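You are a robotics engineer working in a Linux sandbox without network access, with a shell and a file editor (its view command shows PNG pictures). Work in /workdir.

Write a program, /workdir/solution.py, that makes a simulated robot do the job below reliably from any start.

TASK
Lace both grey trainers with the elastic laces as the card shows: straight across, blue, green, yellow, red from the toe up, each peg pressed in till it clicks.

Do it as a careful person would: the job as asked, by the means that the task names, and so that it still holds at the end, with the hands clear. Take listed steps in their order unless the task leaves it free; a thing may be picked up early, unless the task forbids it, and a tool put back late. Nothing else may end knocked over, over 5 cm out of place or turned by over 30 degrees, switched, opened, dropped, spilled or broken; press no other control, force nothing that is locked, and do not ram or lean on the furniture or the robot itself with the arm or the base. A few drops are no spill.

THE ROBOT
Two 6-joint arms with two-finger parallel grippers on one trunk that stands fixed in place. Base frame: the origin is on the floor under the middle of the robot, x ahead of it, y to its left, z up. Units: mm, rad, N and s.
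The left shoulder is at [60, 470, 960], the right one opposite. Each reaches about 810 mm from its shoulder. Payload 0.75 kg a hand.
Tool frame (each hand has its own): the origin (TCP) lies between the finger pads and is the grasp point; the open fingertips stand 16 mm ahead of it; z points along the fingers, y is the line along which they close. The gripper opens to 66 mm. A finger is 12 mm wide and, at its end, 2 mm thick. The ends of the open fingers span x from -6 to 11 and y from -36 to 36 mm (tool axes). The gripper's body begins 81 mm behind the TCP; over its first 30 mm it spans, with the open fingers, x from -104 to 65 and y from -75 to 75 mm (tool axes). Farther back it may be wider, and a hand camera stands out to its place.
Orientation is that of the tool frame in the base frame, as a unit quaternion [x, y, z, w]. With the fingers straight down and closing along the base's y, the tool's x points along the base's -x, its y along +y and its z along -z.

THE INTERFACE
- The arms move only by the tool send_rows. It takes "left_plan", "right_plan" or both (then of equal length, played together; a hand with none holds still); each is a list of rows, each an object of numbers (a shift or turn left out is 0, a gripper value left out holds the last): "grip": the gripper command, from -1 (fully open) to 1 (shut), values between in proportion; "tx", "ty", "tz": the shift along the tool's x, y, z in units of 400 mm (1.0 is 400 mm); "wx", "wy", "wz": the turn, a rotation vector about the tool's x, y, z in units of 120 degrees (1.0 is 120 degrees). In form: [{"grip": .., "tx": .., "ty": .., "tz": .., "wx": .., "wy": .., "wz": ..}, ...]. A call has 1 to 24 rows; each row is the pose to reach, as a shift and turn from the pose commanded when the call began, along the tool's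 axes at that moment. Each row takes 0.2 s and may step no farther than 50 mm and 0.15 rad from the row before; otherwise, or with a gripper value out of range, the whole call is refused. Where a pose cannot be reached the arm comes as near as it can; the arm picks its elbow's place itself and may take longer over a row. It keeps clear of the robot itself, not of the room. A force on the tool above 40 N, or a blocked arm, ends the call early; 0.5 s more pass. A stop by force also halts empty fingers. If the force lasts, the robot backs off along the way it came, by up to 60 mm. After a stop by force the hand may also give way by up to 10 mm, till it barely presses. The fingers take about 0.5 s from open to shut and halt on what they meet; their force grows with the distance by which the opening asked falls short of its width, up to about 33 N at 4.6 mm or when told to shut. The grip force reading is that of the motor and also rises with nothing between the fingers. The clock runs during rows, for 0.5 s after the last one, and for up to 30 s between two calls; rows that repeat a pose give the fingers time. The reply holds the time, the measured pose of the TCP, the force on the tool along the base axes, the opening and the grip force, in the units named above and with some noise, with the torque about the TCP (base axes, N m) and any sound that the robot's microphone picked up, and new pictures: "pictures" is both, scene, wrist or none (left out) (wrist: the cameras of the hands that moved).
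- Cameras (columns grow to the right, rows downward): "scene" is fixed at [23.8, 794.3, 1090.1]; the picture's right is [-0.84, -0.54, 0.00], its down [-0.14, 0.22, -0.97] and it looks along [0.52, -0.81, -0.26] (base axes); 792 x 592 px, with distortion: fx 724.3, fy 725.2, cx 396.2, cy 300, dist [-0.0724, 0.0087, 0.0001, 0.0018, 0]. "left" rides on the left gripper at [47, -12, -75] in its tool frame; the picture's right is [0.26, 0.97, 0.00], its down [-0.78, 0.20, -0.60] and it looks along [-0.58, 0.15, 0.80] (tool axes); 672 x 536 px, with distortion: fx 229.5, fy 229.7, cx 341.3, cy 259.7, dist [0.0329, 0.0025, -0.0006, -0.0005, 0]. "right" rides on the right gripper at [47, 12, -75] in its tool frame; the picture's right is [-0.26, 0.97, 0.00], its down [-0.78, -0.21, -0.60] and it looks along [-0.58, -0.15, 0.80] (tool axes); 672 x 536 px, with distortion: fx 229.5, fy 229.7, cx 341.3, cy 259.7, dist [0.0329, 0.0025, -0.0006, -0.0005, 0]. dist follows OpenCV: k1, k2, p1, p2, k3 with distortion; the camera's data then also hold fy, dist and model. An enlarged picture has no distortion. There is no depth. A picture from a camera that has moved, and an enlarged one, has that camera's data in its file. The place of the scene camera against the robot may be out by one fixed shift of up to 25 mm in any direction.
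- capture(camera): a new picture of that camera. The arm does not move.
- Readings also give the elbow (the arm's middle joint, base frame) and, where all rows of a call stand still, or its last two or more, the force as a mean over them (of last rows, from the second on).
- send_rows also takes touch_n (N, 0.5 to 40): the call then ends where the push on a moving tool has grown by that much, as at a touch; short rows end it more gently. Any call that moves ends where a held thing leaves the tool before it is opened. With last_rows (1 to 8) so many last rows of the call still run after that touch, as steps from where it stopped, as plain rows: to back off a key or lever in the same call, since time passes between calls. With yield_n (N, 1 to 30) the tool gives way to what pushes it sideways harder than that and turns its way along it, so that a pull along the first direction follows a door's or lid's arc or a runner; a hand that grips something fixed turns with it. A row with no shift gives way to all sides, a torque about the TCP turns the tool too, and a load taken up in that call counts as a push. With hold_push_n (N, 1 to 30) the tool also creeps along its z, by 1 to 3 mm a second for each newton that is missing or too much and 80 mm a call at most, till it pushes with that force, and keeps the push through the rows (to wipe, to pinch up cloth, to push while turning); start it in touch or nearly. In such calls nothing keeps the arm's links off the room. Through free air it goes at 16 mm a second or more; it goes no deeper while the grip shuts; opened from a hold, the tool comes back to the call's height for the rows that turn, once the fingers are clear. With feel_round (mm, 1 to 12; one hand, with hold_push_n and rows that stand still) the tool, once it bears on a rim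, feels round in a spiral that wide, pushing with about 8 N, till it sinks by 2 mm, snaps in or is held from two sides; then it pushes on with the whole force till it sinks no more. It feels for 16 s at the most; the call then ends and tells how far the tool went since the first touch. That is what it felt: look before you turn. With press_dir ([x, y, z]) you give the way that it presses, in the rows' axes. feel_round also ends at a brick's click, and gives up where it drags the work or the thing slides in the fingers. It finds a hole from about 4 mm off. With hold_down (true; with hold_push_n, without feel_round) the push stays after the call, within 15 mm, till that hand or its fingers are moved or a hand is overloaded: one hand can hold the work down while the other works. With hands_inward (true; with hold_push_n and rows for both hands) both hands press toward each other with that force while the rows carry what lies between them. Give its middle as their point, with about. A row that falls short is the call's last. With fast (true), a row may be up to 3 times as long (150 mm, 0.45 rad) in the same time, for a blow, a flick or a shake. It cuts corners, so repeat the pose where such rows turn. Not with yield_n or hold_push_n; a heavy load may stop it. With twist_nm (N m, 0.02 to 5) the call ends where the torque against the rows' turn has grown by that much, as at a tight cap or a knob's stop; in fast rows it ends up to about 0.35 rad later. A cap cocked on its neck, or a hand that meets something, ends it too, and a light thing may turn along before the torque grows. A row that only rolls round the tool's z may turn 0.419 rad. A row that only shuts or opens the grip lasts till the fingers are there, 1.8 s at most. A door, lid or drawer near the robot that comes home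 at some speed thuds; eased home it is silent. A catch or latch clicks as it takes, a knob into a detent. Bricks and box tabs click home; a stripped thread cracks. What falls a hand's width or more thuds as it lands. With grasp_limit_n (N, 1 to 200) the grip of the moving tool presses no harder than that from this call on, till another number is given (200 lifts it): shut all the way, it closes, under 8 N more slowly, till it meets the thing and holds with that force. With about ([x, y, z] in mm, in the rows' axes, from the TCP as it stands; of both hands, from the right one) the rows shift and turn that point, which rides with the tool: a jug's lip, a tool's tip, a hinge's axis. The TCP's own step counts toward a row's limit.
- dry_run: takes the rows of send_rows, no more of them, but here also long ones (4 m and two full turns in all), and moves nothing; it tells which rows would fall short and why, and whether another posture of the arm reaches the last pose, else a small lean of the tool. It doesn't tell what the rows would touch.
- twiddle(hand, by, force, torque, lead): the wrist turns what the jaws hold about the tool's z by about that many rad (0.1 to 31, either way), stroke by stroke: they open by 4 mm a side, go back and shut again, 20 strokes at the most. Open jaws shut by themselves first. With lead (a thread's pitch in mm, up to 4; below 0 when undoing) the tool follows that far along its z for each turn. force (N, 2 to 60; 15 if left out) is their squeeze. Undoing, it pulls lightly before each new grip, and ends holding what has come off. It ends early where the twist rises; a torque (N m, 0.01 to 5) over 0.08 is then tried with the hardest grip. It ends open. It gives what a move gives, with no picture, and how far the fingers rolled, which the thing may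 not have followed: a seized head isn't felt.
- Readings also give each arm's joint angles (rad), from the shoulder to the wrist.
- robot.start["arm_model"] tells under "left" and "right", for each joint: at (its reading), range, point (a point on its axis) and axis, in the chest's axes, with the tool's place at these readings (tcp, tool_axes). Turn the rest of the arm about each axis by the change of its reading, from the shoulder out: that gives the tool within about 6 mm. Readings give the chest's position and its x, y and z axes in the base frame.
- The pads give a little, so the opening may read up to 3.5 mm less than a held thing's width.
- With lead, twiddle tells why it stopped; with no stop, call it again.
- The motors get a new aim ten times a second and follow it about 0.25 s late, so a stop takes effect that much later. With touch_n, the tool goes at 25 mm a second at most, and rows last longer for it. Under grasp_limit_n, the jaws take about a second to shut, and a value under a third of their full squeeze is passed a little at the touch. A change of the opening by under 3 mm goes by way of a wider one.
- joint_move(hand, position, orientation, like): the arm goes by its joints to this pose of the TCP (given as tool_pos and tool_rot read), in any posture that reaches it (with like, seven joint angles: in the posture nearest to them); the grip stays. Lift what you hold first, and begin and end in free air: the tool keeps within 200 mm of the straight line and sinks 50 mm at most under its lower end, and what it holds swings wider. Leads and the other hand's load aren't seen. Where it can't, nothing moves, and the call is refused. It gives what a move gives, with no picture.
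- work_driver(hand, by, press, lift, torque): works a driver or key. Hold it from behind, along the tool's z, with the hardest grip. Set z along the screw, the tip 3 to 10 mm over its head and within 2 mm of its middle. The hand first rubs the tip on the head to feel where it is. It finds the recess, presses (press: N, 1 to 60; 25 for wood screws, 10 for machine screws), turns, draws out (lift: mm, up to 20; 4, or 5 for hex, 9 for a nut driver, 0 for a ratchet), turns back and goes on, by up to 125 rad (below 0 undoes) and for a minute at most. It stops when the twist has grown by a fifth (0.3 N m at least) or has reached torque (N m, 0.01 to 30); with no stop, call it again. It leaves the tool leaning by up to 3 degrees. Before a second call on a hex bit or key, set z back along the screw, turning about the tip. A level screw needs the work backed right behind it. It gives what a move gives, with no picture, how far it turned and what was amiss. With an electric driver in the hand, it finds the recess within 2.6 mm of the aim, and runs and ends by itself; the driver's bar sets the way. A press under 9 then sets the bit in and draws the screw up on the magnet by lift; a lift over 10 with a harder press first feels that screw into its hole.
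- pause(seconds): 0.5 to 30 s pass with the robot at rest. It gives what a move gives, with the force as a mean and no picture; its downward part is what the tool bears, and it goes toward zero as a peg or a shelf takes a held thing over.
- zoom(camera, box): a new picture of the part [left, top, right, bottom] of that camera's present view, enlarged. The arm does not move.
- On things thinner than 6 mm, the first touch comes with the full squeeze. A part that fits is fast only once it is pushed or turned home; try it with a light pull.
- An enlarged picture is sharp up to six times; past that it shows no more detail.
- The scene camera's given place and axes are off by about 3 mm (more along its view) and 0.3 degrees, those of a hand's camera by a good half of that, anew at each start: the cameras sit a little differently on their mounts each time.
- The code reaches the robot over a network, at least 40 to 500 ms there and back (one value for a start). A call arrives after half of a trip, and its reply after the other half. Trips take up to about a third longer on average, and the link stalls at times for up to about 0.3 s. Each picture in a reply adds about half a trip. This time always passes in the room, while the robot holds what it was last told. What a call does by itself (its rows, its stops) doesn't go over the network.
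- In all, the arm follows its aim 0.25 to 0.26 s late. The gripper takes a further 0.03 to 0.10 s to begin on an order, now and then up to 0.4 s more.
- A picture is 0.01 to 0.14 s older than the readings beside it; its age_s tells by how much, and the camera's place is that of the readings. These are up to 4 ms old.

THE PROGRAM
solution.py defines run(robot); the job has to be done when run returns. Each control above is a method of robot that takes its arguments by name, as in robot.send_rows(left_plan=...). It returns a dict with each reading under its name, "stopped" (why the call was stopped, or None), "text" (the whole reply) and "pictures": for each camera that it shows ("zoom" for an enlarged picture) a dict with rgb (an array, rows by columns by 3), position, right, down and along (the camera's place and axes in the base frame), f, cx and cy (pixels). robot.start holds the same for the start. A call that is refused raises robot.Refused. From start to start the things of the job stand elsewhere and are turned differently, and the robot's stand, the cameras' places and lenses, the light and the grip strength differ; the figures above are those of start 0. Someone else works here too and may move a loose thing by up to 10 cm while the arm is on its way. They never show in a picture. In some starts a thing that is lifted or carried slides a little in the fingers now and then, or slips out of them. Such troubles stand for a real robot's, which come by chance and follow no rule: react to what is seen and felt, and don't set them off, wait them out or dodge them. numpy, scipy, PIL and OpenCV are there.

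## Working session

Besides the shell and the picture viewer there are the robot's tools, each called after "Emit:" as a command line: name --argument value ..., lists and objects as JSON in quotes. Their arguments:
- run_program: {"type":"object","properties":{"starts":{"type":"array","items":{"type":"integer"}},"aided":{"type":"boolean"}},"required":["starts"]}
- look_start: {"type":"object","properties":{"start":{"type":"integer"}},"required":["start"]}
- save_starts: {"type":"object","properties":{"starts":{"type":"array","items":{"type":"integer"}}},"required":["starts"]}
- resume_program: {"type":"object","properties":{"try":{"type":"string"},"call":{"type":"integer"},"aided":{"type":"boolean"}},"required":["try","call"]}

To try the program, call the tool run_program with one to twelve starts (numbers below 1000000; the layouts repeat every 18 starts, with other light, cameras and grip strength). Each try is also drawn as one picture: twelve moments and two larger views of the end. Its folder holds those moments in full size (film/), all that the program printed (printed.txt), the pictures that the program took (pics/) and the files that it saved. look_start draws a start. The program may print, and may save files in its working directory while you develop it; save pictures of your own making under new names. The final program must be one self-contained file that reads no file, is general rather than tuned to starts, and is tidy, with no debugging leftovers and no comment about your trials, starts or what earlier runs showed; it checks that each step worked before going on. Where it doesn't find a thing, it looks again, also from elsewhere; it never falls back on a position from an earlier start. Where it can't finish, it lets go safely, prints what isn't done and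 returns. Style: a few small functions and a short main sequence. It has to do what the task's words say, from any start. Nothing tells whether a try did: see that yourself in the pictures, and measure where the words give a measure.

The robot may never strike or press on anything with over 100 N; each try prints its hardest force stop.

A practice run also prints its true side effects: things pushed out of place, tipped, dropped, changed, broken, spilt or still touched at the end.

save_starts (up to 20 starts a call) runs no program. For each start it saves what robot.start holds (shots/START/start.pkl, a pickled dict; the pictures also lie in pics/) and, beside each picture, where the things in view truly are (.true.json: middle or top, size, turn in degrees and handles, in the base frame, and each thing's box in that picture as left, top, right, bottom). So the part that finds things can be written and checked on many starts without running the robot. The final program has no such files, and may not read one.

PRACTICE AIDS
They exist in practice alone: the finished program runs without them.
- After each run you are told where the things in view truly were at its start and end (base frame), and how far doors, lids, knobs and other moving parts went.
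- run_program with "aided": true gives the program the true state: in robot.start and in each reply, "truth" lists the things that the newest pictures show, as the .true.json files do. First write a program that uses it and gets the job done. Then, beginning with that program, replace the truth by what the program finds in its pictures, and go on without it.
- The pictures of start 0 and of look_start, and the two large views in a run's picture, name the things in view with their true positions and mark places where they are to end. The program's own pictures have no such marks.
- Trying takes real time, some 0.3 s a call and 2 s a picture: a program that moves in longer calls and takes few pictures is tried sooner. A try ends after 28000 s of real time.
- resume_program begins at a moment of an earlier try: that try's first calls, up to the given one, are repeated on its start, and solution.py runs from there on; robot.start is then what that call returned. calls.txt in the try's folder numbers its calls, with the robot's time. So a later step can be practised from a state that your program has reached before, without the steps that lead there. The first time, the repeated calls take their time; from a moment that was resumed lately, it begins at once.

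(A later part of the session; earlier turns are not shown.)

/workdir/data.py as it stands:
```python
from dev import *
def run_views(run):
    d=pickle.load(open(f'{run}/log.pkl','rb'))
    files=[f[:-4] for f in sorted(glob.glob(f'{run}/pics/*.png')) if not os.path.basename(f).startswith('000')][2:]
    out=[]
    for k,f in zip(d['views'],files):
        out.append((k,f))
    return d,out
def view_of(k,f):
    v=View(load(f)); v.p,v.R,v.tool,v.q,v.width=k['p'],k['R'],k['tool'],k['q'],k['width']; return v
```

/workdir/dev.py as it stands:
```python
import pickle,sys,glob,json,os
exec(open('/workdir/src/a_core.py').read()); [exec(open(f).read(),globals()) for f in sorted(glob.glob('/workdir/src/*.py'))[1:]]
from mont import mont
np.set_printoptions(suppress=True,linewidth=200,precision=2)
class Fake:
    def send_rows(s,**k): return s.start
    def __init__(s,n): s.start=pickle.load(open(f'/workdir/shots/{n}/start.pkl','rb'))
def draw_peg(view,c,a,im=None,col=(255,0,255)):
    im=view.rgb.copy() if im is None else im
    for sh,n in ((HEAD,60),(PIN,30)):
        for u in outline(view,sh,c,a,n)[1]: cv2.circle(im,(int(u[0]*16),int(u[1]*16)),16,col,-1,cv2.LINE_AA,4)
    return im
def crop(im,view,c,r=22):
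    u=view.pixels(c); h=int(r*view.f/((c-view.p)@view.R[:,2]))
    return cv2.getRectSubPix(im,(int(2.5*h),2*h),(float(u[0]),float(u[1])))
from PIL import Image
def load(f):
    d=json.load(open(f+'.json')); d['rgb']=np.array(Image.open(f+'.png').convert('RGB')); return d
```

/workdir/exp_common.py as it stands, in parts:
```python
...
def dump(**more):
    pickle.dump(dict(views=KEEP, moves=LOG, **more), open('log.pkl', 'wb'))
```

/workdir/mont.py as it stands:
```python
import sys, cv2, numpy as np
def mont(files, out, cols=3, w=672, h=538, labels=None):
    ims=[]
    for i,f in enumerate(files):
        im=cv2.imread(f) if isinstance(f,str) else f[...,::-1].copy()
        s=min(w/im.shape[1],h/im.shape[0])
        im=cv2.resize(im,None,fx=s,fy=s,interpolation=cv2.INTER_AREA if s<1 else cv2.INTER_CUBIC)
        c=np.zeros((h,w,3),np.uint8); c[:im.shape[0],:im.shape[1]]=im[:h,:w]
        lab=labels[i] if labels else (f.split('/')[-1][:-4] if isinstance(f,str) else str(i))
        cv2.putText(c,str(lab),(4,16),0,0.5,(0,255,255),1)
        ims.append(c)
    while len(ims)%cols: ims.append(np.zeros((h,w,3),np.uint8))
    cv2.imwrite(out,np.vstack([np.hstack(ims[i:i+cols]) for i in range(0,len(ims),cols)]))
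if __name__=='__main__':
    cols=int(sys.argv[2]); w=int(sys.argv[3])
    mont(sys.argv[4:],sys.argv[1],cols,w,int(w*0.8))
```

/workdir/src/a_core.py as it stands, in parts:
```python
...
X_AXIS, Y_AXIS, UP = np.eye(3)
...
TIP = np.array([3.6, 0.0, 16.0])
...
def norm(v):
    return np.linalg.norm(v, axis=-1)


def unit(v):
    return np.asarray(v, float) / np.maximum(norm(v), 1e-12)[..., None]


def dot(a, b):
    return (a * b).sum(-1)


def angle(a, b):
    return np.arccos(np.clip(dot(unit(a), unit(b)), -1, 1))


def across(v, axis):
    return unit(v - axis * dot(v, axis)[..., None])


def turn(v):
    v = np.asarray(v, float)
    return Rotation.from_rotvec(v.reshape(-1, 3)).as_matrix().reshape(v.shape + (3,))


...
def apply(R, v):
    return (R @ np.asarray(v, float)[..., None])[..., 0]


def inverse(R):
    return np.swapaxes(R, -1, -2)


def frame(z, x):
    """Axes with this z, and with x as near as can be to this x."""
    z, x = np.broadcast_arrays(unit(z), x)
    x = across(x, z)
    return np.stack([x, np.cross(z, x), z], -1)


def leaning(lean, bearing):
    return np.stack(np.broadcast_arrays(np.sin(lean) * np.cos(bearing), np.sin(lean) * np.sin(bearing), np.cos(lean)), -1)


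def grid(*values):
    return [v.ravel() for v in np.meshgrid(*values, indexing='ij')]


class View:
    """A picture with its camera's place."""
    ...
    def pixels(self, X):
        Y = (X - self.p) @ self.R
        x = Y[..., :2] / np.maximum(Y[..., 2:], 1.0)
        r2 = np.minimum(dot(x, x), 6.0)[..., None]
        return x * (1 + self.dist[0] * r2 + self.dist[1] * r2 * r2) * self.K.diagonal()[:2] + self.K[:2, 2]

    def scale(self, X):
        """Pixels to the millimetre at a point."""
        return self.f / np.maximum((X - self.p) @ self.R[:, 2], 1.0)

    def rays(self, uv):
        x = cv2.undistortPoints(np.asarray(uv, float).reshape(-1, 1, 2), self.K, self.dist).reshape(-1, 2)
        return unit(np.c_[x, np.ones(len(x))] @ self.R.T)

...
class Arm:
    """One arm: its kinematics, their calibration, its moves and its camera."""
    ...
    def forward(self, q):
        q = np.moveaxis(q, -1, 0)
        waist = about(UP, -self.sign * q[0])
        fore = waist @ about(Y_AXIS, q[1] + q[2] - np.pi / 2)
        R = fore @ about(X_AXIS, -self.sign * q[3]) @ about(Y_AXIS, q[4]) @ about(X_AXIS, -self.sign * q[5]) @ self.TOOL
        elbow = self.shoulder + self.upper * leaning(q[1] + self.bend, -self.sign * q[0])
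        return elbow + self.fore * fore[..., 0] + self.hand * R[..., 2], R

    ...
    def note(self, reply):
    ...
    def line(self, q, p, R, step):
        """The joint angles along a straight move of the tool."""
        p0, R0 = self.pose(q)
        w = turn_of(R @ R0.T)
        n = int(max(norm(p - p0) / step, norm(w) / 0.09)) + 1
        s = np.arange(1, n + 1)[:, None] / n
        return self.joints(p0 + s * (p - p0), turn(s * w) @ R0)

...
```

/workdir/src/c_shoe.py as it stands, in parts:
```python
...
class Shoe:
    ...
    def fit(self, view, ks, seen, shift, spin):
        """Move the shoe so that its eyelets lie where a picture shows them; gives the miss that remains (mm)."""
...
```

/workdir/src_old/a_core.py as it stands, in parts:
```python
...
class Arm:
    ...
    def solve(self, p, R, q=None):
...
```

View /workdir/v/a.png

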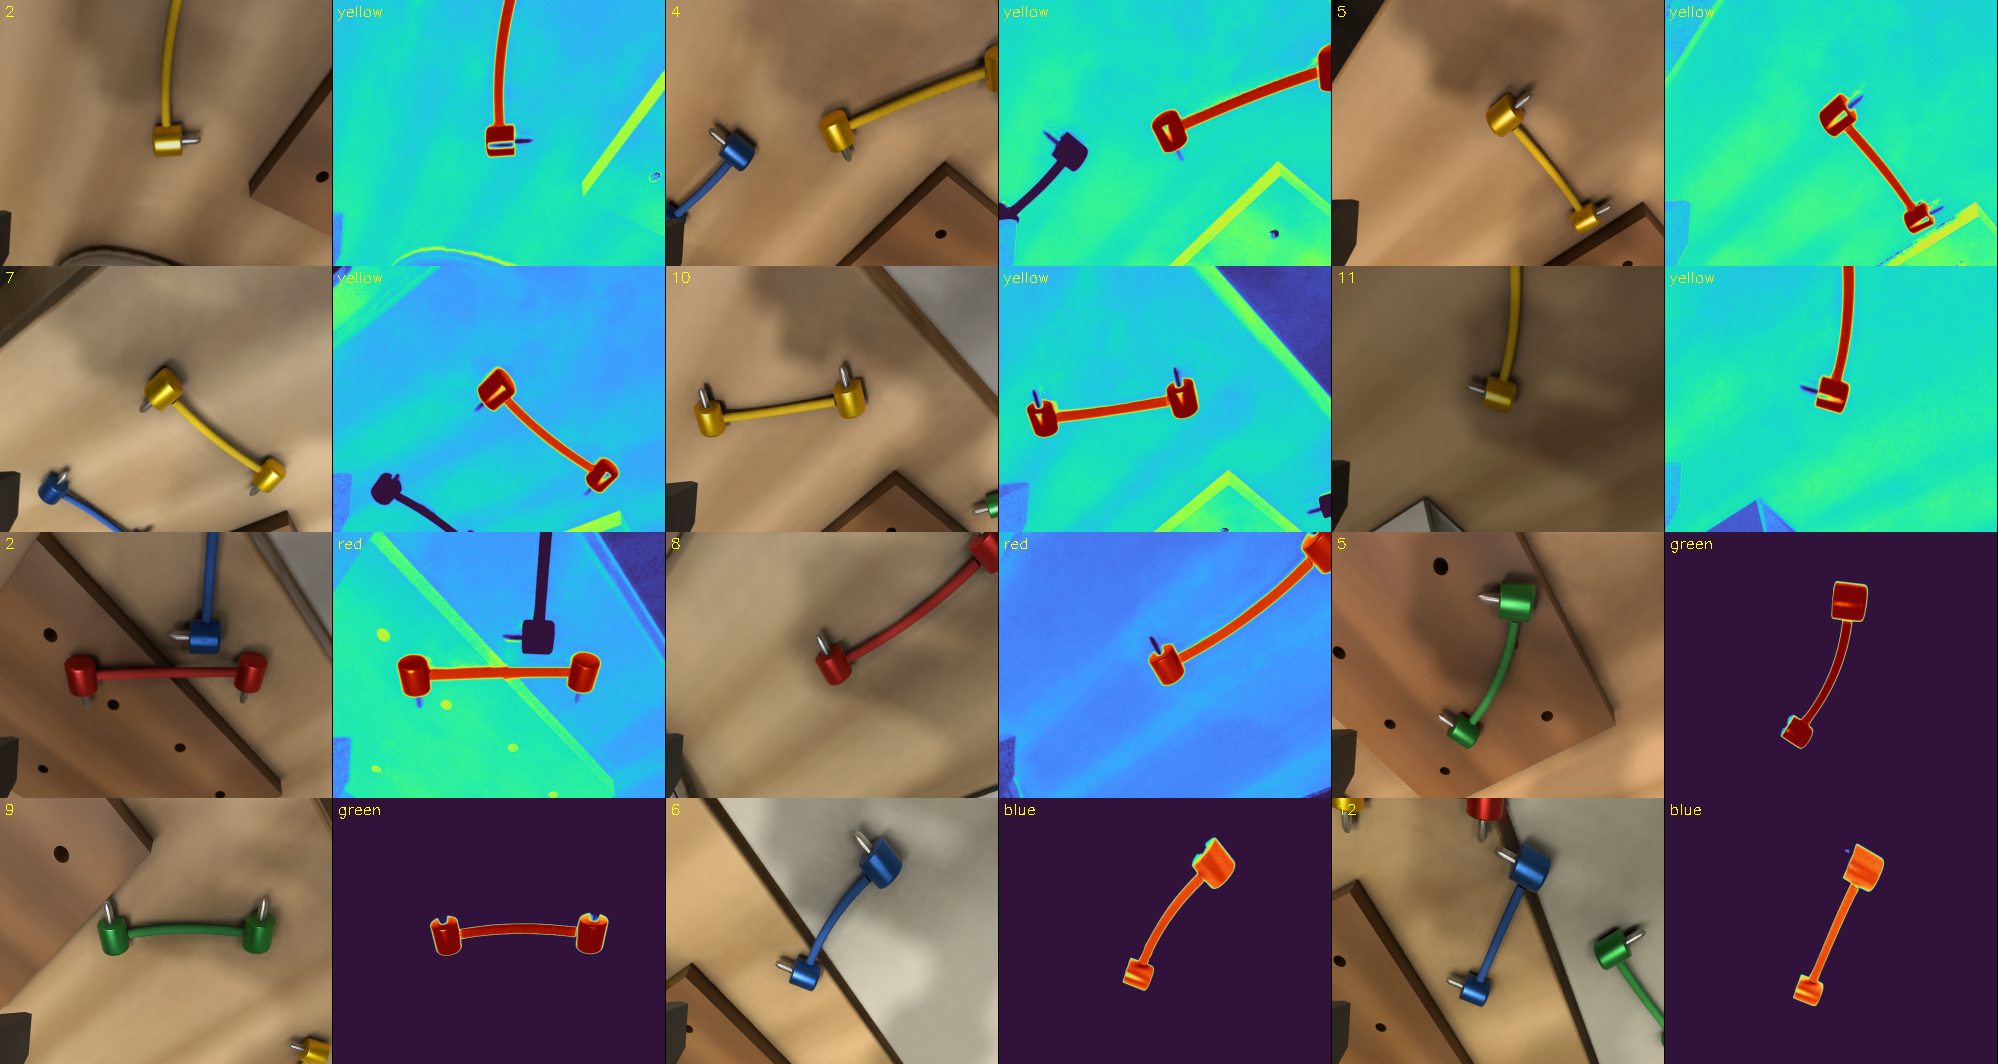

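```bash
cd /workdir; cp src/b_peg.py src_old/b_peg2.py; cat > src/b_peg.py <<'E'


# A lace's length between the middles of its pegs' heads; the tints at which its colour begins and is certain.
LACES = {'blue': (55.5, 0.1, 0.4), 'green': (60.5, 0.15, 0.45), 'yellow': (64.5, 0.58, 0.78), 'red': (69.0, 0.56, 0.74)}
HEAD, PIN_TIP = 6.0, 14.0
CIRCLE = leaning(np.pi / 2, np.arange(48) * np.pi / 24)[:, :2]
SPHERE = leaning(np.arccos(np.linspace(-1, 1, 400)), np.arange(400) * 2.39996)


def sample(img, uv):
    flat = np.zeros((-(-uv.size // 2000), 1000, 2), np.float32)
    flat.ravel()[:uv.size] = uv.ravel()
    out = cv2.remap(img, flat, None, cv2.INTER_LINEAR, borderMode=cv2.BORDER_REPLICATE)
    return out.reshape((-1,) + img.shape[2:])[:uv.size // 2].reshape(uv.shape[:-1] + img.shape[2:])


def tint(view, colour):
    """For each pixel, 1 where it has a lace's colour and 0 where it hasn't."""
    if colour not in view.maps:
        r, g, b = cv2.split(cv2.GaussianBlur(view.rgb.astype(np.float32), (0, 0), 0.6))
        if colour == 'blue':
            main, rest, full = b, np.maximum(r, 0.8 * g), 0.6
        elif colour == 'green':
            main, rest, full = g, np.maximum(r, b), 0.5
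        elif colour == 'yellow':
            main, rest, full = g, b + 2 * np.maximum(g - r, 0) + np.maximum(r - 1.8 * g, 0), 0.88
        else:
            main, rest, full = r, np.maximum(g, b), 0.8
        low, high = LACES[colour][1:]
        view.maps[colour] = np.clip(((main - rest) / (main + 6) / full - low) / (high - low), 0, 1)
    return view.maps[colour]


def behind_fingers(view, X):
    """Which points the fingers hide from the hand's camera."""
    p, R = view.tool
    eye, X = (view.p - p) @ R, (X - p) @ R
    share = (np.array([16.5, 13, 9, 4, -3, -12, -25, -40]) - eye[2]) / (X[..., 2:] - eye[2])
    x, y, z = (eye[k] + share * (X[..., k, None] - eye[k]) for k in range(3))
    back = TIP[2] + 0.5 - z
    return ((share < 1) & (np.abs(x - TIP[0]) < 5.5 + 0.36 * back) & (np.abs(y) > view.width / 2 - 0.3)).any(-1)


class Peg:
    """The middle of a peg's head, its axis toward the pin, and the way in which the cord leaves it."""

    def __init__(self, centre, axis, cord):
        self.centre, self.axis, self.cord = centre, axis, cord

    def moved(self, p, R):
        return Peg(p + apply(R, self.centre), apply(R, self.axis), apply(R, self.cord))

    def seen_from(self, p, R):
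        return self.moved(-apply(inverse(R), p), inverse(R))

    def nudged(self, x):
        R = turn(x[..., 3:])
        return Peg(self.centre + x[..., :3], apply(R, self.axis), apply(R, self.cord))


class Patch:
    """The part of a picture round a peg, as a bundle of rays; it tells how well a pose of the peg fits it."""

    def __init__(self, view, colour, X, step):
        u, w = grid(*[np.arange(-13, 13.1, step)] * 2)
        points = X + np.c_[u, w][np.hypot(u, w) < 13] @ frame(X - view.p, view.R[:, 0]).T[:2]
        uv, blur = view.pixels(points), 0.35 * step * view.scale(X)
        use = view.shows(points) & ~behind_fingers(view, points) & (sample(view.rgb, uv)[:, :2].min(1) < 235)
        self.view, self.step, self.rays = view, step, unit(points[use] - view.p)
        self.seen = sample(cv2.GaussianBlur(tint(view, colour), (0, 0), blur), uv[use])

    def beside(self, centre, axis):
        """Where a line passes each ray: the distances along and across it, and the cosine and sine between them."""
        e = centre - self.view.p
        depth, cos = e @ self.rays.T, axis @ self.rays.T
        sin = np.sqrt(np.maximum(1 - cos * cos, 1e-6))
        u = (dot(e, axis)[..., None] - depth * cos) / sin
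        return u, np.sqrt(np.maximum(dot(e, e)[..., None] - depth * depth - u * u, 0)), cos, sin

    def soft(self, outside):
        return np.clip(0.5 - outside / (1.2 * self.step), 0, 1)

    def rod(self, centre, axis, start, end):
        u, w, _, sin = self.beside(centre, axis)
        return self.soft(np.hypot(w, np.clip(0, u + start * sin, u + end * sin)) - 1.75)

    def head(self, centre, axis):
        u, w, cos, sin = self.beside(centre, axis)
        u, core = np.abs(u) - (HEAD - 1.1) * sin, HEAD - 1.1
        outside = np.max([u * np.cos(t) + w * np.sin(t) - core * np.hypot(cos * np.cos(t), np.sin(t))
                          for t in (0, .1, .25, .45, .7, 1.0, 1.3, np.pi / 2)], axis=0)
        return self.soft(outside - 1.1) * (1 - self.rod(centre, axis, 7.0, 12.5) * (cos < 0))

    def misses(self, peg):
        return np.maximum(self.head(peg.centre, peg.axis), self.rod(peg.centre, peg.cord, 6, 14)) - self.seen

    def pin_shows(self, centre, axis):
        """Above 0 where the picture has a pin's two edges along this axis, below 0 where it should have them but hasn't."""
        view, along = self.view, np.arange(7.5, 12.1, 0.75)
        side = unit(np.cross(axis, centre - view.p))
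        middle = centre + along[:, None] * axis[:, None]
        colours = np.log(sample(view.rgb, view.pixels(middle[:, :, None] + np.arange(-3.3, 3.4, 0.3)[:, None] * side[:, None, None])) + 15.0)
        steps = colours[:, :, 3:] - colours[:, :, :-3]
        ray = unit(centre - view.p)
        cos = (axis @ ray)[:, None]
        shows = ((cos < 0) | (along * np.sqrt(1 - cos * cos) > HEAD * (np.sqrt(1 - cos * cos) + cos) + 0.5)) & view.shows(middle) & ~behind_fingers(view, middle)
        edges = norm((steps * shows[..., None, None]).sum(1)) / np.maximum(shows.sum(1), 1)[:, None]
        return (np.minimum(np.minimum(edges[:, 2:7].max(1), edges[:, -7:-2].max(1)), 0.5) - 0.2) * shows.mean(1)


def refine(patches, peg, prior=None):
    """Bring a pose to its best fit; gives it with the area that still differs (square millimetres a picture)."""
    steps = np.vstack([np.zeros(6), np.diag([0.1] * 3 + [0.02] * 3)])
    for _ in range(12):
        tried = peg.nudged(steps)
        misses = np.hstack([patch.misses(tried) * patch.step for patch in patches])
        area = np.abs(misses[0]).sum() * patches[0].step / len(patches)
        if prior:
            misses = np.hstack([misses, prior(tried)])
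        J = misses[1:] - misses[0]
        peg = peg.nudged(-np.linalg.solve(J @ J.T + 0.01 * np.eye(6), J @ misses[0]) @ steps[1:])
    return peg, area


def fit_peg(views, colour, centre):
    """The pose of the peg whose head is near a point, and the area that doesn't fit."""
    patches = [Patch(view, colour, centre, 1.0) for view in views]
    cost = sum(((patch.head(centre, SPHERE) - patch.seen) ** 2).sum(1) - 25 * patch.pin_shows(centre, SPHERE) for patch in patches)
    stubs = sum((patch.rod(centre, SPHERE, 6, 14) * (1 - 2 * patch.seen) * (norm(np.cross(patch.rays, centre - patch.view.p)) > 8)).sum(1) for patch in patches)
    square = np.where(np.abs(SPHERE @ SPHERE.T) < 0.15, stubs, np.inf)
    cost, fits = cost + square.min(1), []
    for _ in range(3):
        i = cost.argmin()
        cost[SPHERE @ SPHERE[i] > 0.8] = np.inf
        for axis in (SPHERE[i], -SPHERE[i]):
            peg, area = refine(patches, Peg(centre, axis, across(SPHERE[square[i].argmin()], axis)))
            near = unit(peg.axis + 0.06 * np.vstack([np.zeros(3), np.eye(3), -np.eye(3)]))
            fits.append((area - 25 * np.mean([patch.pin_shows(peg.centre, near) for patch in patches], axis=0).max(), peg))
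    peg = min(fits, key=lambda fit: fit[0])[1]
    return refine([Patch(view, colour, peg.centre, 0.5) for view in views], peg)


def find_heads(views, colour, X, reach, heights):
    """Points near X at which all these pictures show a blob of the colour as large as a peg's head."""
    x, y, z = grid(np.arange(-reach, reach, 1.5), np.arange(-reach, reach, 1.5), np.arange(*heights, 1.5))
    points, fill = np.c_[X[0] + x, X[1] + y, z], []
    for view in views:
        k = view.scale(X)
        closed = cv2.morphologyEx(tint(view, colour), cv2.MORPH_CLOSE, np.ones((int(3.5 * k) | 1,) * 2))
        fill.append(sample(cv2.GaussianBlur(closed, (0, 0), 3.5 * k), view.pixels(points)) * view.shows(points))
    score, heads = np.mean(fill, axis=0) * (np.min(fill, axis=0) > 0.52), []
    points, score = points[score > 0], score[score > 0]
    while score.any() and len(heads) < 6:
        heads.append(points[score.argmax()])
        score = score * np.any([norm(np.cross(points - heads[-1], unit(heads[-1] - view.p))) > 9 for view in views], axis=0)
    return heads
E
python3 - <<'E'
import re
s=open('/workdir/src/a_core.py').read()
s=s.replace('''    def scale(self, X):''','''    def shows(self, X):
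        uv = self.pixels(X)
        return ((uv > 1) & (uv < self.size - 2)).all(-1)

    def scale(self, X):''')
open('/workdir/src/a_core.py','w').write(s)
s=open('/workdir/dev.py').read()
s=s[:s.index('def draw_peg')]+'''def draw_peg(view,peg,im=None,col=(255,0,255)):
    im=view.rgb.copy() if im is None else im
    F=frame(peg.axis,peg.cord); P=lambda X:(view.pixels(peg.centre+np.array(X)@F.T)*16).astype(np.int32)
    X=np.vstack([np.c_[r*CIRCLE,np.full(48,z)] for r,z in ((4.9,-6),(5.7,-5.7),(6,-4.9),(6,4.9),(5.7,5.7),(4.9,6))])
    cv2.polylines(im,[cv2.convexHull(P(X))],True,col,1,cv2.LINE_AA,4)
    cv2.polylines(im,[P([[0,0,6],[0,0,14]])],False,(0,255,255),2,cv2.LINE_AA,4)
    cv2.polylines(im,[P([[6,0,0],[14,0,0]])],False,(255,255,255),1,cv2.LINE_AA,4)
    return im
'''+s[s.index('def crop'):]
open('/workdir/dev.py','w').write(s)
E
cat > t18.py <<'E'
from data import *
import time
ims=[];lab=[];T=0;N=0
for n in map(int,sys.argv[1:]):
    d,vs=run_views(f'runs/016_start{n}')
    for side in ('left','right'):
        for col in LACES:
            S=[(k,f) for k,f in vs if k['by']=='run' and k['tag']==col and k['side']==side]
            if len(S)<2: continue
            V=[view_of(*s) for s in S]; X=S[0][0]['args'][0]
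            t0=time.process_time()
            for h in find_heads(V,col,X,75,(738,775)):
                peg,area=fit_peg(V,col,h); N+=1
                ims.append(np.hstack([cv2.resize(crop(draw_peg(v,peg),v,peg.centre,15),(125,100),interpolation=cv2.INTER_AREA) for v in V])); lab.append(f'{n}{side[0]} {area:.0f} z{peg.centre[2]:.1f} t{np.degrees(angle(peg.axis,-UP)):.0f}')
            T+=time.process_time()-t0
print(T,N)
mont(ims,'v/a.png',8,252,102,lab)
E
python3 t18.py 1 2 3 4 5 6 7 8
```

```text
82.69049465599998 220
```

```bash
cd /workdir; sed -i 's/                peg,area=fit_peg(V,col,h); N+=1/                peg,area=fit_peg(V,col,h); N+=1\n                if area>60: continue/' t18.py; python3 t18.py 1 2 3 4 5 6 7 8
```

```text
82.28946045199997 220
```

View /workdir/v/a.png

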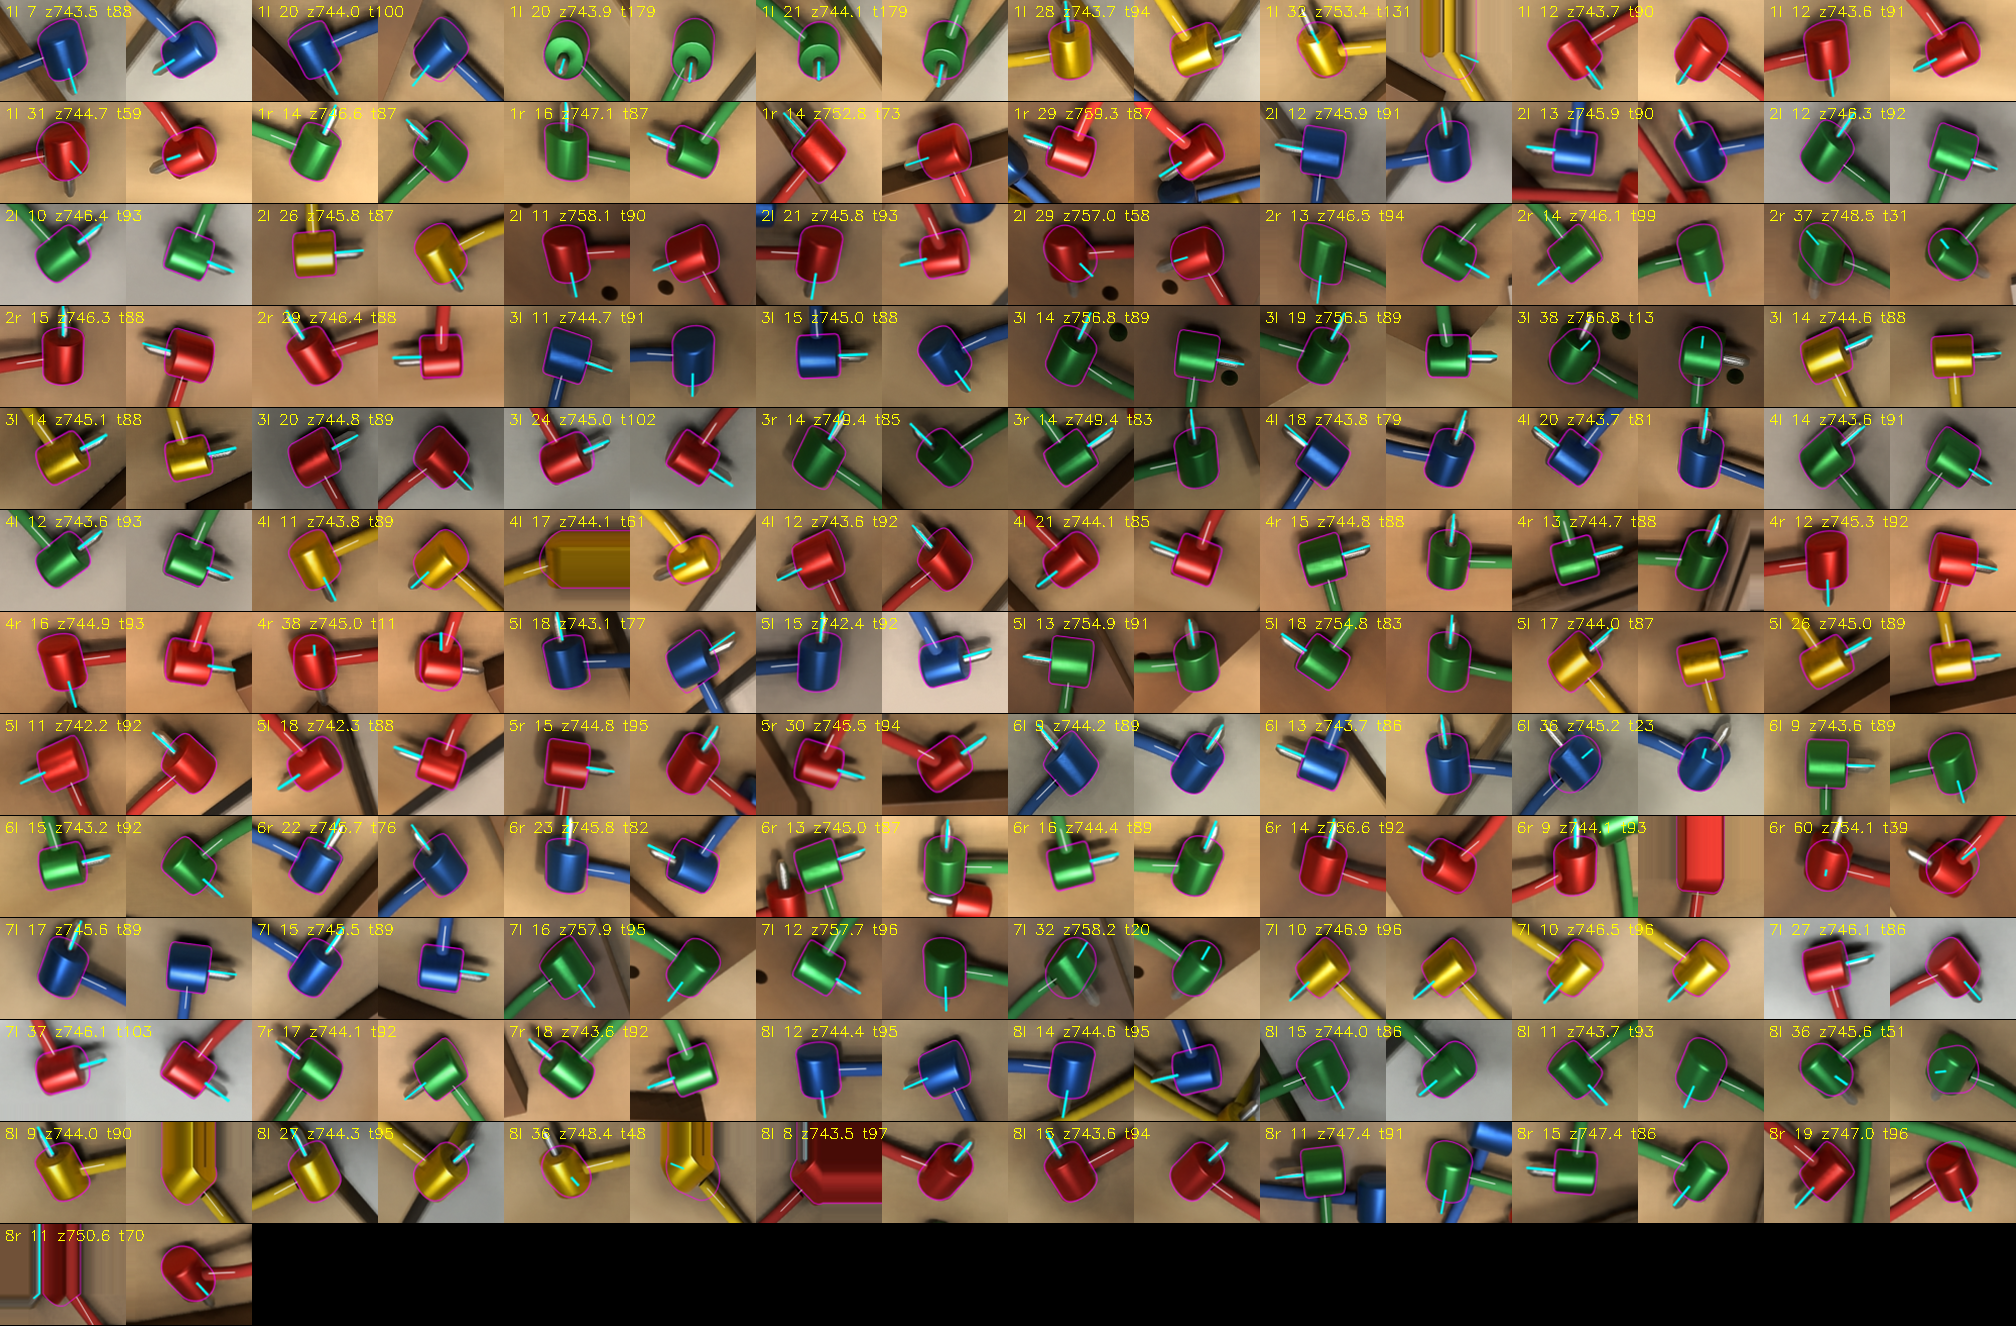

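```bash
cd /workdir; python3 - <<'E'
s=open('/workdir/src/b_peg.py').read()
s=s[:s.index('def find_heads')]+'''def find_pegs(views, colour, X, reach, heights):
    """The pegs of a colour that these pictures show within reach of a point, the best fits first."""
    x, y, z = grid(np.arange(-reach, reach, 1.5), np.arange(-reach, reach, 1.5), np.arange(*heights, 1.5))
    points, fill = np.c_[X[0] + x, X[1] + y, z], []
    for view in views:
        k = view.scale(X)
        closed = cv2.morphologyEx(tint(view, colour), cv2.MORPH_CLOSE, np.ones((int(3.5 * k) | 1,) * 2))
        fill.append(sample(cv2.GaussianBlur(closed, (0, 0), 3.5 * k), view.pixels(points)) * view.shows(points, 4 * k))
        points, fill = points[fill[-1] > 0.52], [f[fill[-1] > 0.52] for f in fill]
    score, fits = np.mean(fill, axis=0), []
    while score.any() and len(fits) < 4:
        centre = points[score.argmax()]
        fits.append(fit_peg(views, colour, centre))
        score = score * np.all([norm(np.cross(points - centre, unit(centre - view.p))) > 9 for view in views], axis=0)
    return [peg for peg, area in sorted(fits, key=lambda fit: fit[1]) if area < 45]
'''
open('/workdir/src/b_peg.py','w').write(s)
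s=open('/workdir/src/a_core.py').read()
s=s.replace('''    def shows(self, X):
        uv = self.pixels(X)
        return ((uv > 1) & (uv < self.size - 2)).all(-1)''','''    def shows(self, X, margin=2):
        uv = self.pixels(X)
        return ((uv > margin) & (uv < self.size - margin)).all(-1)''')
open('/workdir/src/a_core.py','w').write(s)
E
cat > t19.py <<'E'
from data import *
R=[]
for n in range(1,13):
    d,vs=run_views(f'runs/016_start{n}')
    for side in ('left','right'):
        if side not in d['out']: continue
        o=d['out'][side]; zs=[]
        for col in LACES:
            S=[(k,f) for k,f in vs if k['by']=='run' and k['tag']==col and k['side']==side]
            if len(S)<2: continue
            V=[view_of(*s) for s in S]; X=S[0][0]['args'][0]
            for peg in find_pegs(V,col,X,75,(738,775)):
                z=(peg.centre[2]-746+6)%12-6; zs.append(z); R.append((n,side,col,peg.centre,peg.axis,peg.cord))
        print(n,side[0],'shoe %.1f'%(o['p'][2]-817),np.round(zs,1),np.round(o['offsets'][1:3]*1000,1))
pickle.dump(R,open('/tmp/pegs.pkl','wb'))
E
python3 t19.py
```

```text
1 l shoe -1.8 [-2.5 -2.  -2.1 -1.9 -2.3 -3.4 -2.4 -2.3] [4.4 0.9]
1 r shoe 1.6 [ 0.6  1.1 -5.2  1.3] [ 2.4 -3.2]
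2 l shoe 1.8 [-0.1 -0.1  0.4  0.3 -0.2  0.1 -0.2] [-0.1 -2.9]
2 r shoe 2.2 [0.5 0.1 0.3 0.4] [ 3.8 -0.5]
3 l shoe 0.5 [-1.3 -1.  -1.2 -1.5 -1.4 -0.9 -1.2 -1. ] [-2.7  5.5]
3 r shoe 4.5 [3.4 3.4] [ 2.5 -7.6]
4 l shoe 0.2 [-2.2 -2.3 -2.4 -2.4 -2.2 -1.7 -2.4 -1.9] [0.2 3.5]
4 r shoe 0.5 [-1.3 -1.2 -0.7 -1.1] [0.4 9.1]
5 l shoe -1.1 [-3.6 -2.9 -3.1 -3.2 -2.  -1.  -3.8 -3.7] [-0.1 12.8]
5 r shoe 1.1 [-1.2 -0.5] [0.6 3.2]
6 l shoe -0.7 [-1.8 -2.3 -2.4 -2.8] [1.5 3.4]
6 r shoe -0.5 [-0.3 -0.2 -1.  -1.6 -1.4 -0.3] [3.5 2.6]
7 l shoe 1.8 [-0.5 -0.4 -0.3 -0.1  0.5  0.9  0.1  0.1] [-2.8 -1.6]
7 r shoe -1.1 [-1.9 -2.4] [4.5 4.2]
8 l shoe -0.9 [-1.6 -1.4 -2.3 -2.  -2.  -1.7 -2.6 -2.4] [-1.8  7. ]
8 r shoe 3.1 [1.4 1.4 1.  5.5] [-5.7  2.6]
9 l shoe 2.7 [1.5 1.5 1.8 1.7 1.9 1.7 1.4] [-2.5 -4. ]
9 r shoe 5.0 [ 0.7  1.  -2.   2. ] [  2.9 -13.3]
10 l shoe -2.2 [-4.2 -4.2 -3.  -2.5 -2.3 -2.  -4.3] [6. 1.]
10 r shoe -2.1 [-4.1 -4.1] [6.6 4.4]
11 l shoe 1.5 [-0.4 -0.5 -0.2 -0.4 -0.1 -1.5 -1. ] [ 1.2 -3.2]
11 r shoe 3.1 [1.5 2.  0.6 1. ] [-3.7 -4.9]
12 l shoe 3.1 [ 1.   1.1  2.   2.3  0.8  0.8 -5.2] [-2.7 -5.5]
12 r shoe 0.5 [2.6 3.1 4.  4.7] [-4.9 10.1]
```

```bash
cd /workdir; cat > t20.py <<'E'
from data import *
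ims=[];lab=[]
for n in range(1,13):
    d,vs=run_views(f'runs/016_start{n}')
    c=(d['out']['left']['p']+d['out']['right']['p'])/2 if 'right' in d['out'] else d['out']['left']['p']
    X,Y=np.meshgrid(np.arange(300,-330,-1.6),np.arange(520,-520,-1.6),indexing='ij')
    P=np.stack([c[0]+X,c[1]+Y,np.full_like(X,750)],-1); im=np.zeros(X.shape+(3,),np.uint8); best=np.zeros(X.shape)
    for k,f in vs:
        if k['tag']=='survey' or k['by']=='find_shoes':
            v=view_of(k,f)
            q=v.shows(P)*~behind_fingers(v,P)*(-unit(P-v.p)[...,2])*(((P-v.p)@v.R[:,2])>20)*(.5 if k['by']=='find_shoes' else 1)
            s=sample(v.rgb,v.pixels(P)); im[q>best]=s[q>best]; best=np.maximum(q,best)
    for x in range(-300,301,100): cv2.line(im,(0,int((300-x)/1.6)),(12,int((300-x)/1.6)),(255,255,255))
    for y in range(-500,501,100): cv2.line(im,(int((520-y)/1.6),0),(int((520-y)/1.6),12),(255,255,255))
    for s in d['out'].values(): cv2.circle(im,(int((520-s['p'][1]+c[1])/1.6),int((300-s['p'][0]+c[0])/1.6)),4,(255,0,255),-1)
    ims.append(im); lab.append(f'{n} {c[0]:.0f} {c[1]:.0f}')
mont(ims,'v/a.png',3,650,394,lab)
E
python3 t20.py && echo ok
```

```text
ok
```

View /workdir/v/a.png

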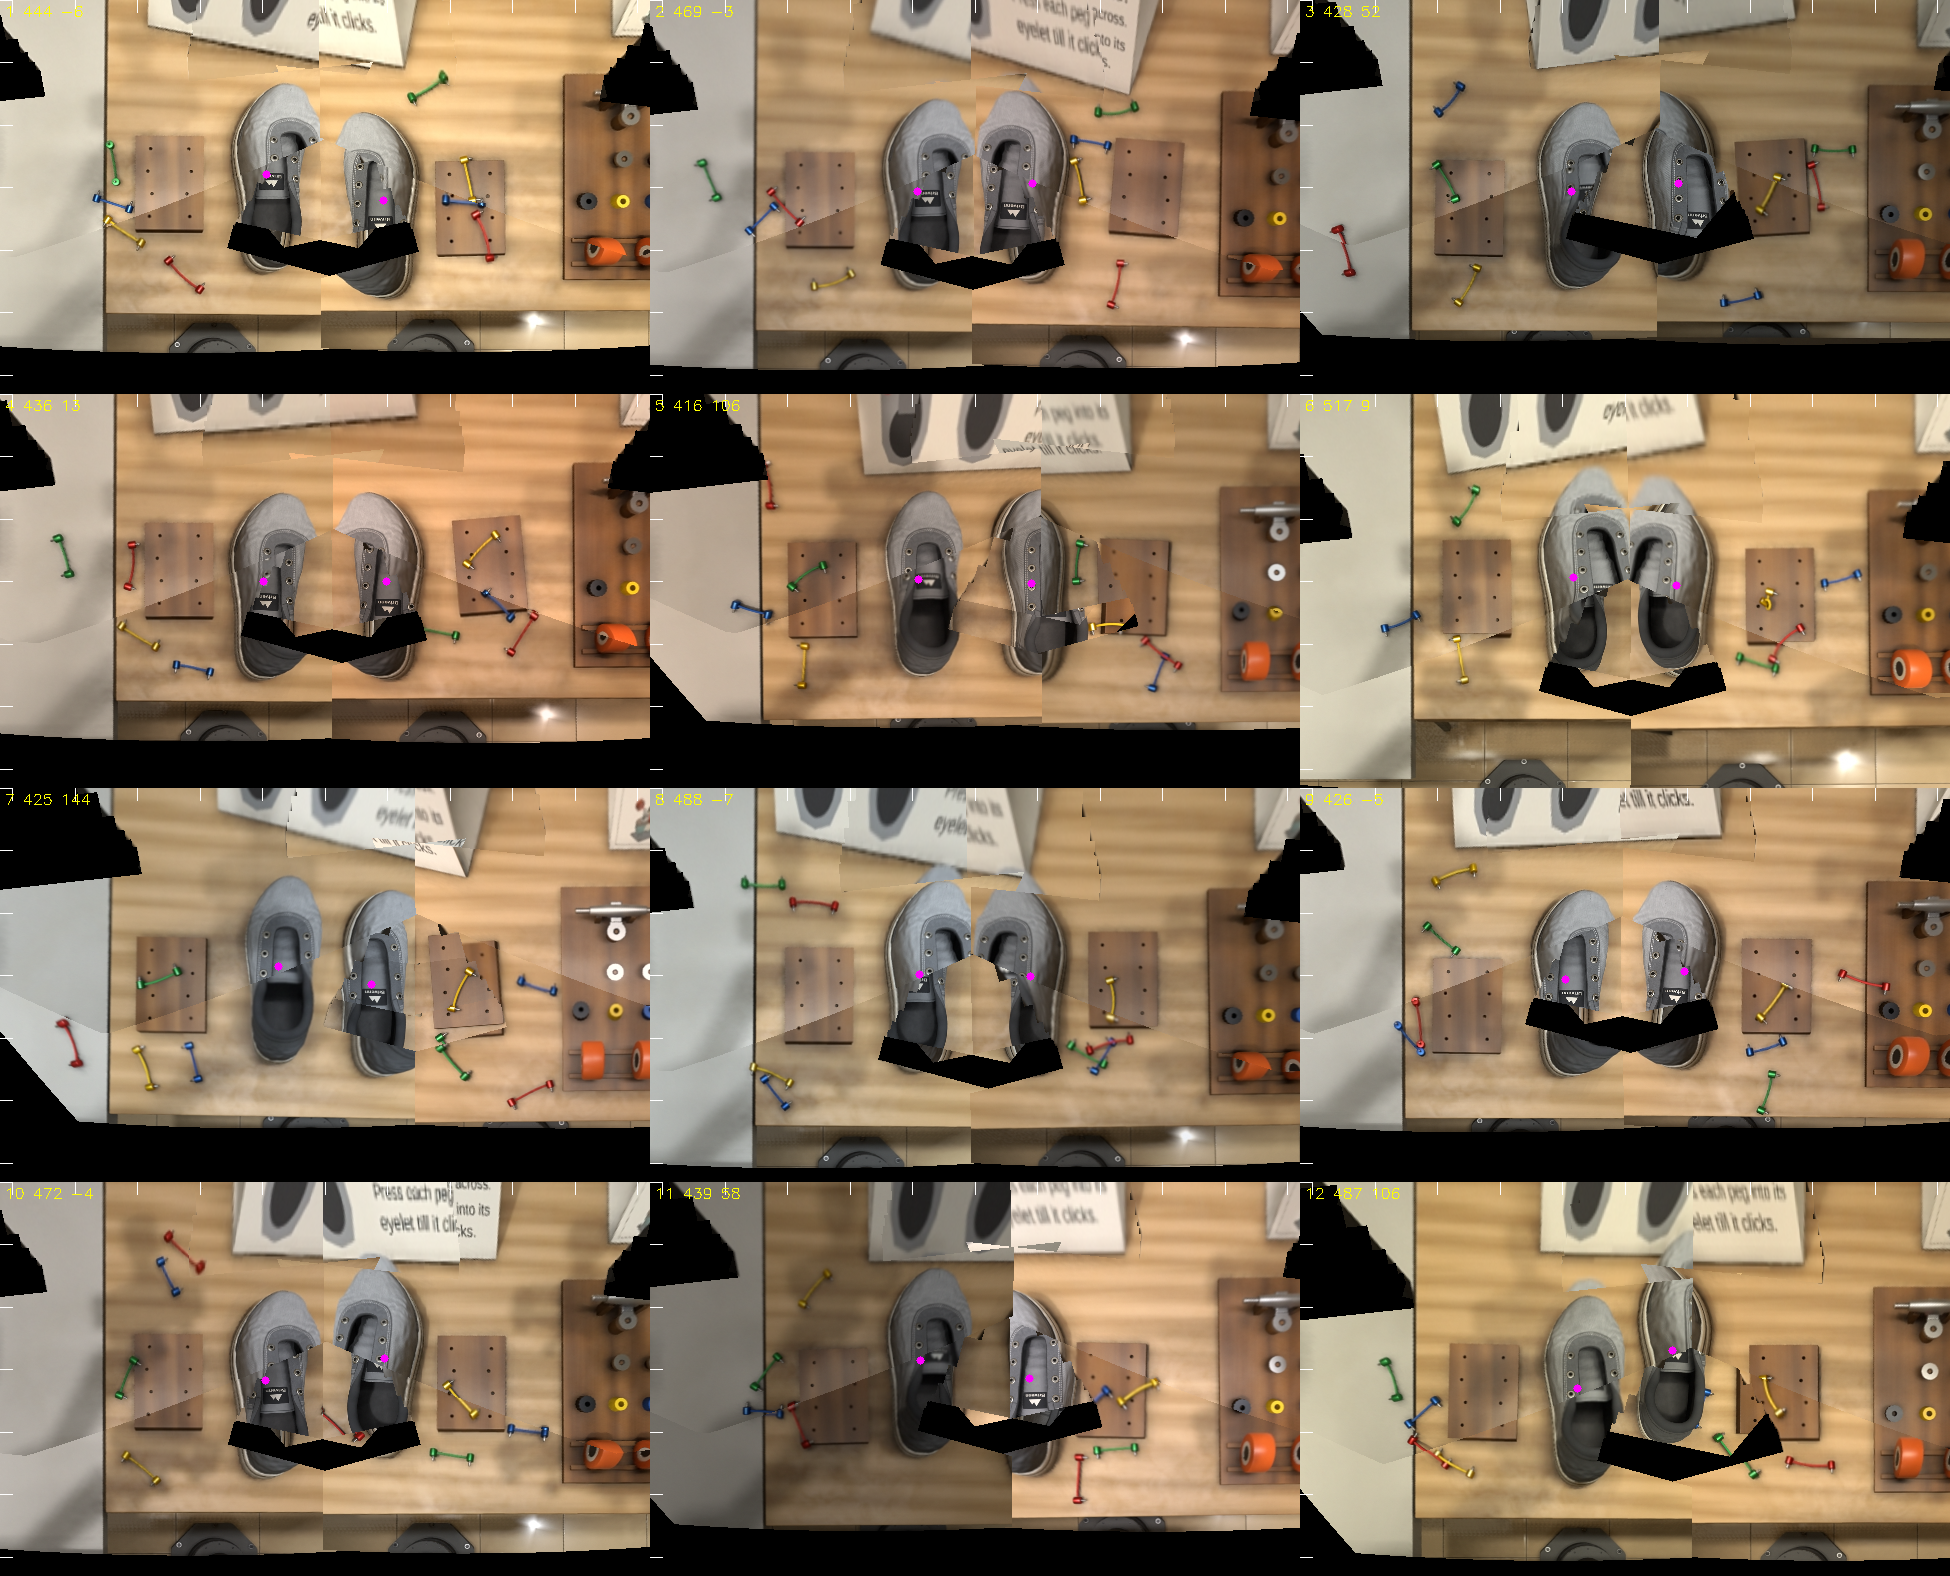

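```bash
cd /workdir
python3 - <<'E'
from data import *
rows=[]
for n in range(1,13):
    d=pickle.load(open(f'runs/016_start{n}/log.pkl','rb')); A={s:Arm(Fake(n),s) for s in ('left','right')}
    for side,q,qc,way,qw in d['moves']:
        a=A[side]; p,R=a.forward(q); rows.append((n,side=='left',q,q-qc,way,q-qw,norm((p-110*R[:,2]-a.shoulder)[:2]),R[:,2],a.forward(qw)[0]-p,R))
print(a.limits.T, a.shoulder,a.upper,a.fore,a.hand,a.bend)
lag=np.array([r[3] for r in rows])*1000; way=np.array([r[4] for r in rows]); err=np.array([r[5] for r in rows])*1000; reach=np.array([r[6] for r in rows]); Q=np.array([r[2] for r in rows]); ep=np.array([r[8] for r in rows]); N=np.array([r[0] for r in rows])
print(len(rows),'pos err',np.median(np.abs(ep),0),np.percentile(norm(ep),[50,90,99]))
for j in range(6):
    for w in (1,-1):
        m=way[:,j]==w
        print(j,w,m.sum(),'lag',np.percentile(lag[m,j],[10,50,90]),'err',np.percentile(err[m,j],[10,50,90]),'per start',np.round([np.median(err[m&(N==n),j]) for n in range(1,13)],0))
E
```

```text
[[-3.05 -1.82  0.03 -3.05 -1.83 -3.05]
 [ 3.05  1.22  3.11  3.05  2.2   3.05]] [  60. -470.  960.] 305.84180551389636 299.9530796641368 199.7315698631541 0.19606627401570542
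550 pos err [0.81 0.91 0.9 ] [1.93 3.86 6.35]
0 1 271 lag [-4.71 -0.91  3.43] err [-2.21  1.59  5.93] per start [1. 1. 1. 0. 3. 2. 2. 2. 3. 2. 3. 1.]
0 -1 277 lag [-2.48  1.97  8.56] err [-5.18 -0.73  5.86] per start [ 1. -1. -1. -2. -0. -1. -0. -1.  0. -1. -1. -1.]
1 1 231 lag [ 0.67  5.78 10.05] err [-3.56  1.08  5.17] per start [ 0.  3.  2.  1. -0.  0. -0.  1.  1.  2.  2.  1.]
1 -1 319 lag [11.23 20.72 34.66] err [-6.65 -1.84  2.58] per start [-1. -1. -2. -3. -1.  1. -3. -3. -3. -2. -2. -0.]
2 1 339 lag [-4.22  0.04  4.89] err [-4.22  0.04  4.89] per start [-1.  1. -1.  0. -0.  0.  0. -0. -0. -0.  1. -0.]
2 -1 209 lag [ 8.41 15.16 22.78] err [-5.59  1.16  8.78] per start [ 4.  0.  1.  2.  0.  2.  2.  1.  1. -2. -1. -1.]
3 1 289 lag [-8.96 -3.1   0.76] err [-6.96 -1.1   2.76] per start [-1. -1. -0. -0. -3. -1. -0. -3. -1. -1. -0. -2.]
3 -1 261 lag [-1.86  4.16 11.56] err [-6.86 -0.84  6.56] per start [-2. -1. -1. -0. -0. -3. -2.  0. -1.  1.  0. -1.]
4 1 222 lag [-8.79 -2.44  2.51] err [-5.79  0.56  5.51] per start [ 0.  0.  1.  0.  0. -1. -0.  1.  2.  2.  0.  3.]
4 -1 324 lag [-2.75  2.67  8.62] err [-6.75 -1.33  4.62] per start [-1. -3. -3. -1.  0. -1. -1. -1. -1. -3. -1. -2.]
5 1 237 lag [-12.33  -4.96   2.11] err [-10.33  -2.96   4.11] per start [-3. -2. -3. -3. -1. -3. -1. -4. -3. -7. -3. -5.]
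5 -1 313 lag [-5.01  2.71 10.1 ] err [-7.01  0.71  8.1 ] per start [ 3.  1.  1. -3.  1.  1. -1.  5. -1.  2.  0.  1.]
```

```bash
cd /workdir; cat > t21.py <<'E'
from data import *
ims=[]
def box(x0,x1,y0,y1,z0,z1):
    P=np.array(grid([x0,x1],[y0,y1],[z0,z1]),float).T
    return [(P[i],P[j]) for i in range(8) for j in range(i) if (P[i]!=P[j]).sum()==1]
def finger(s,w=66):
    E=[]
    c=lambda b:[np.array([3.6+sx*min(5+.33*b,26),s*(w/2+t*(2+.15*b)),16-b]) for sx,t in ((-1,0),(-1,1),(1,1),(1,0))]
    for b0,b1 in ((0,64),(64,97)): E+=list(zip(c(b0),c(b1)))
    return E
for n,side in ((1,'right'),(2,'left'),(3,'right'),(4,'left'),(7,'left'),(8,'right'),(9,'left'),(10,'left')):
    d,vs=run_views(f'runs/016_start{n}')
    v=View(load(f'runs/016_start{n}/pics/000_scene')); o=d['out'][side]; A=Arm(Fake(n),side); A.offsets=o['offsets']; A.note(A.reply)
    im=cv2.resize((255*(v.rgb/255.)**.55).astype(np.uint8),None,fx=3,fy=3,interpolation=cv2.INTER_CUBIC)
    for E,col in ((box(-22,35,-52,52,-81,-115),(255,0,0)),(box(35,65,-25,25,-72,-100),(0,255,0)),(box(-104,-60,-25,25,-100,-150),(0,128,255)),(finger(1)+finger(-1),(255,0,255))):
        for a,b in E: cv2.polylines(im,[(v.pixels(A.p+np.array([a,b])@A.R.T)*3+1).astype(np.int32)],False,col,1)
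    c=A.p-70*A.R[:,2]; u=v.pixels(c)*3; h=int(v.scale(c)*3*115)
    if v.shows(c): ims.append(cv2.getRectSubPix(im,(int(2.5*h),2*h),(float(u[0]),float(u[1]))))
mont(ims[:6],'v/a.png',3,600,480)
E
python3 t21.py && echo ok
```

```text
ok
```

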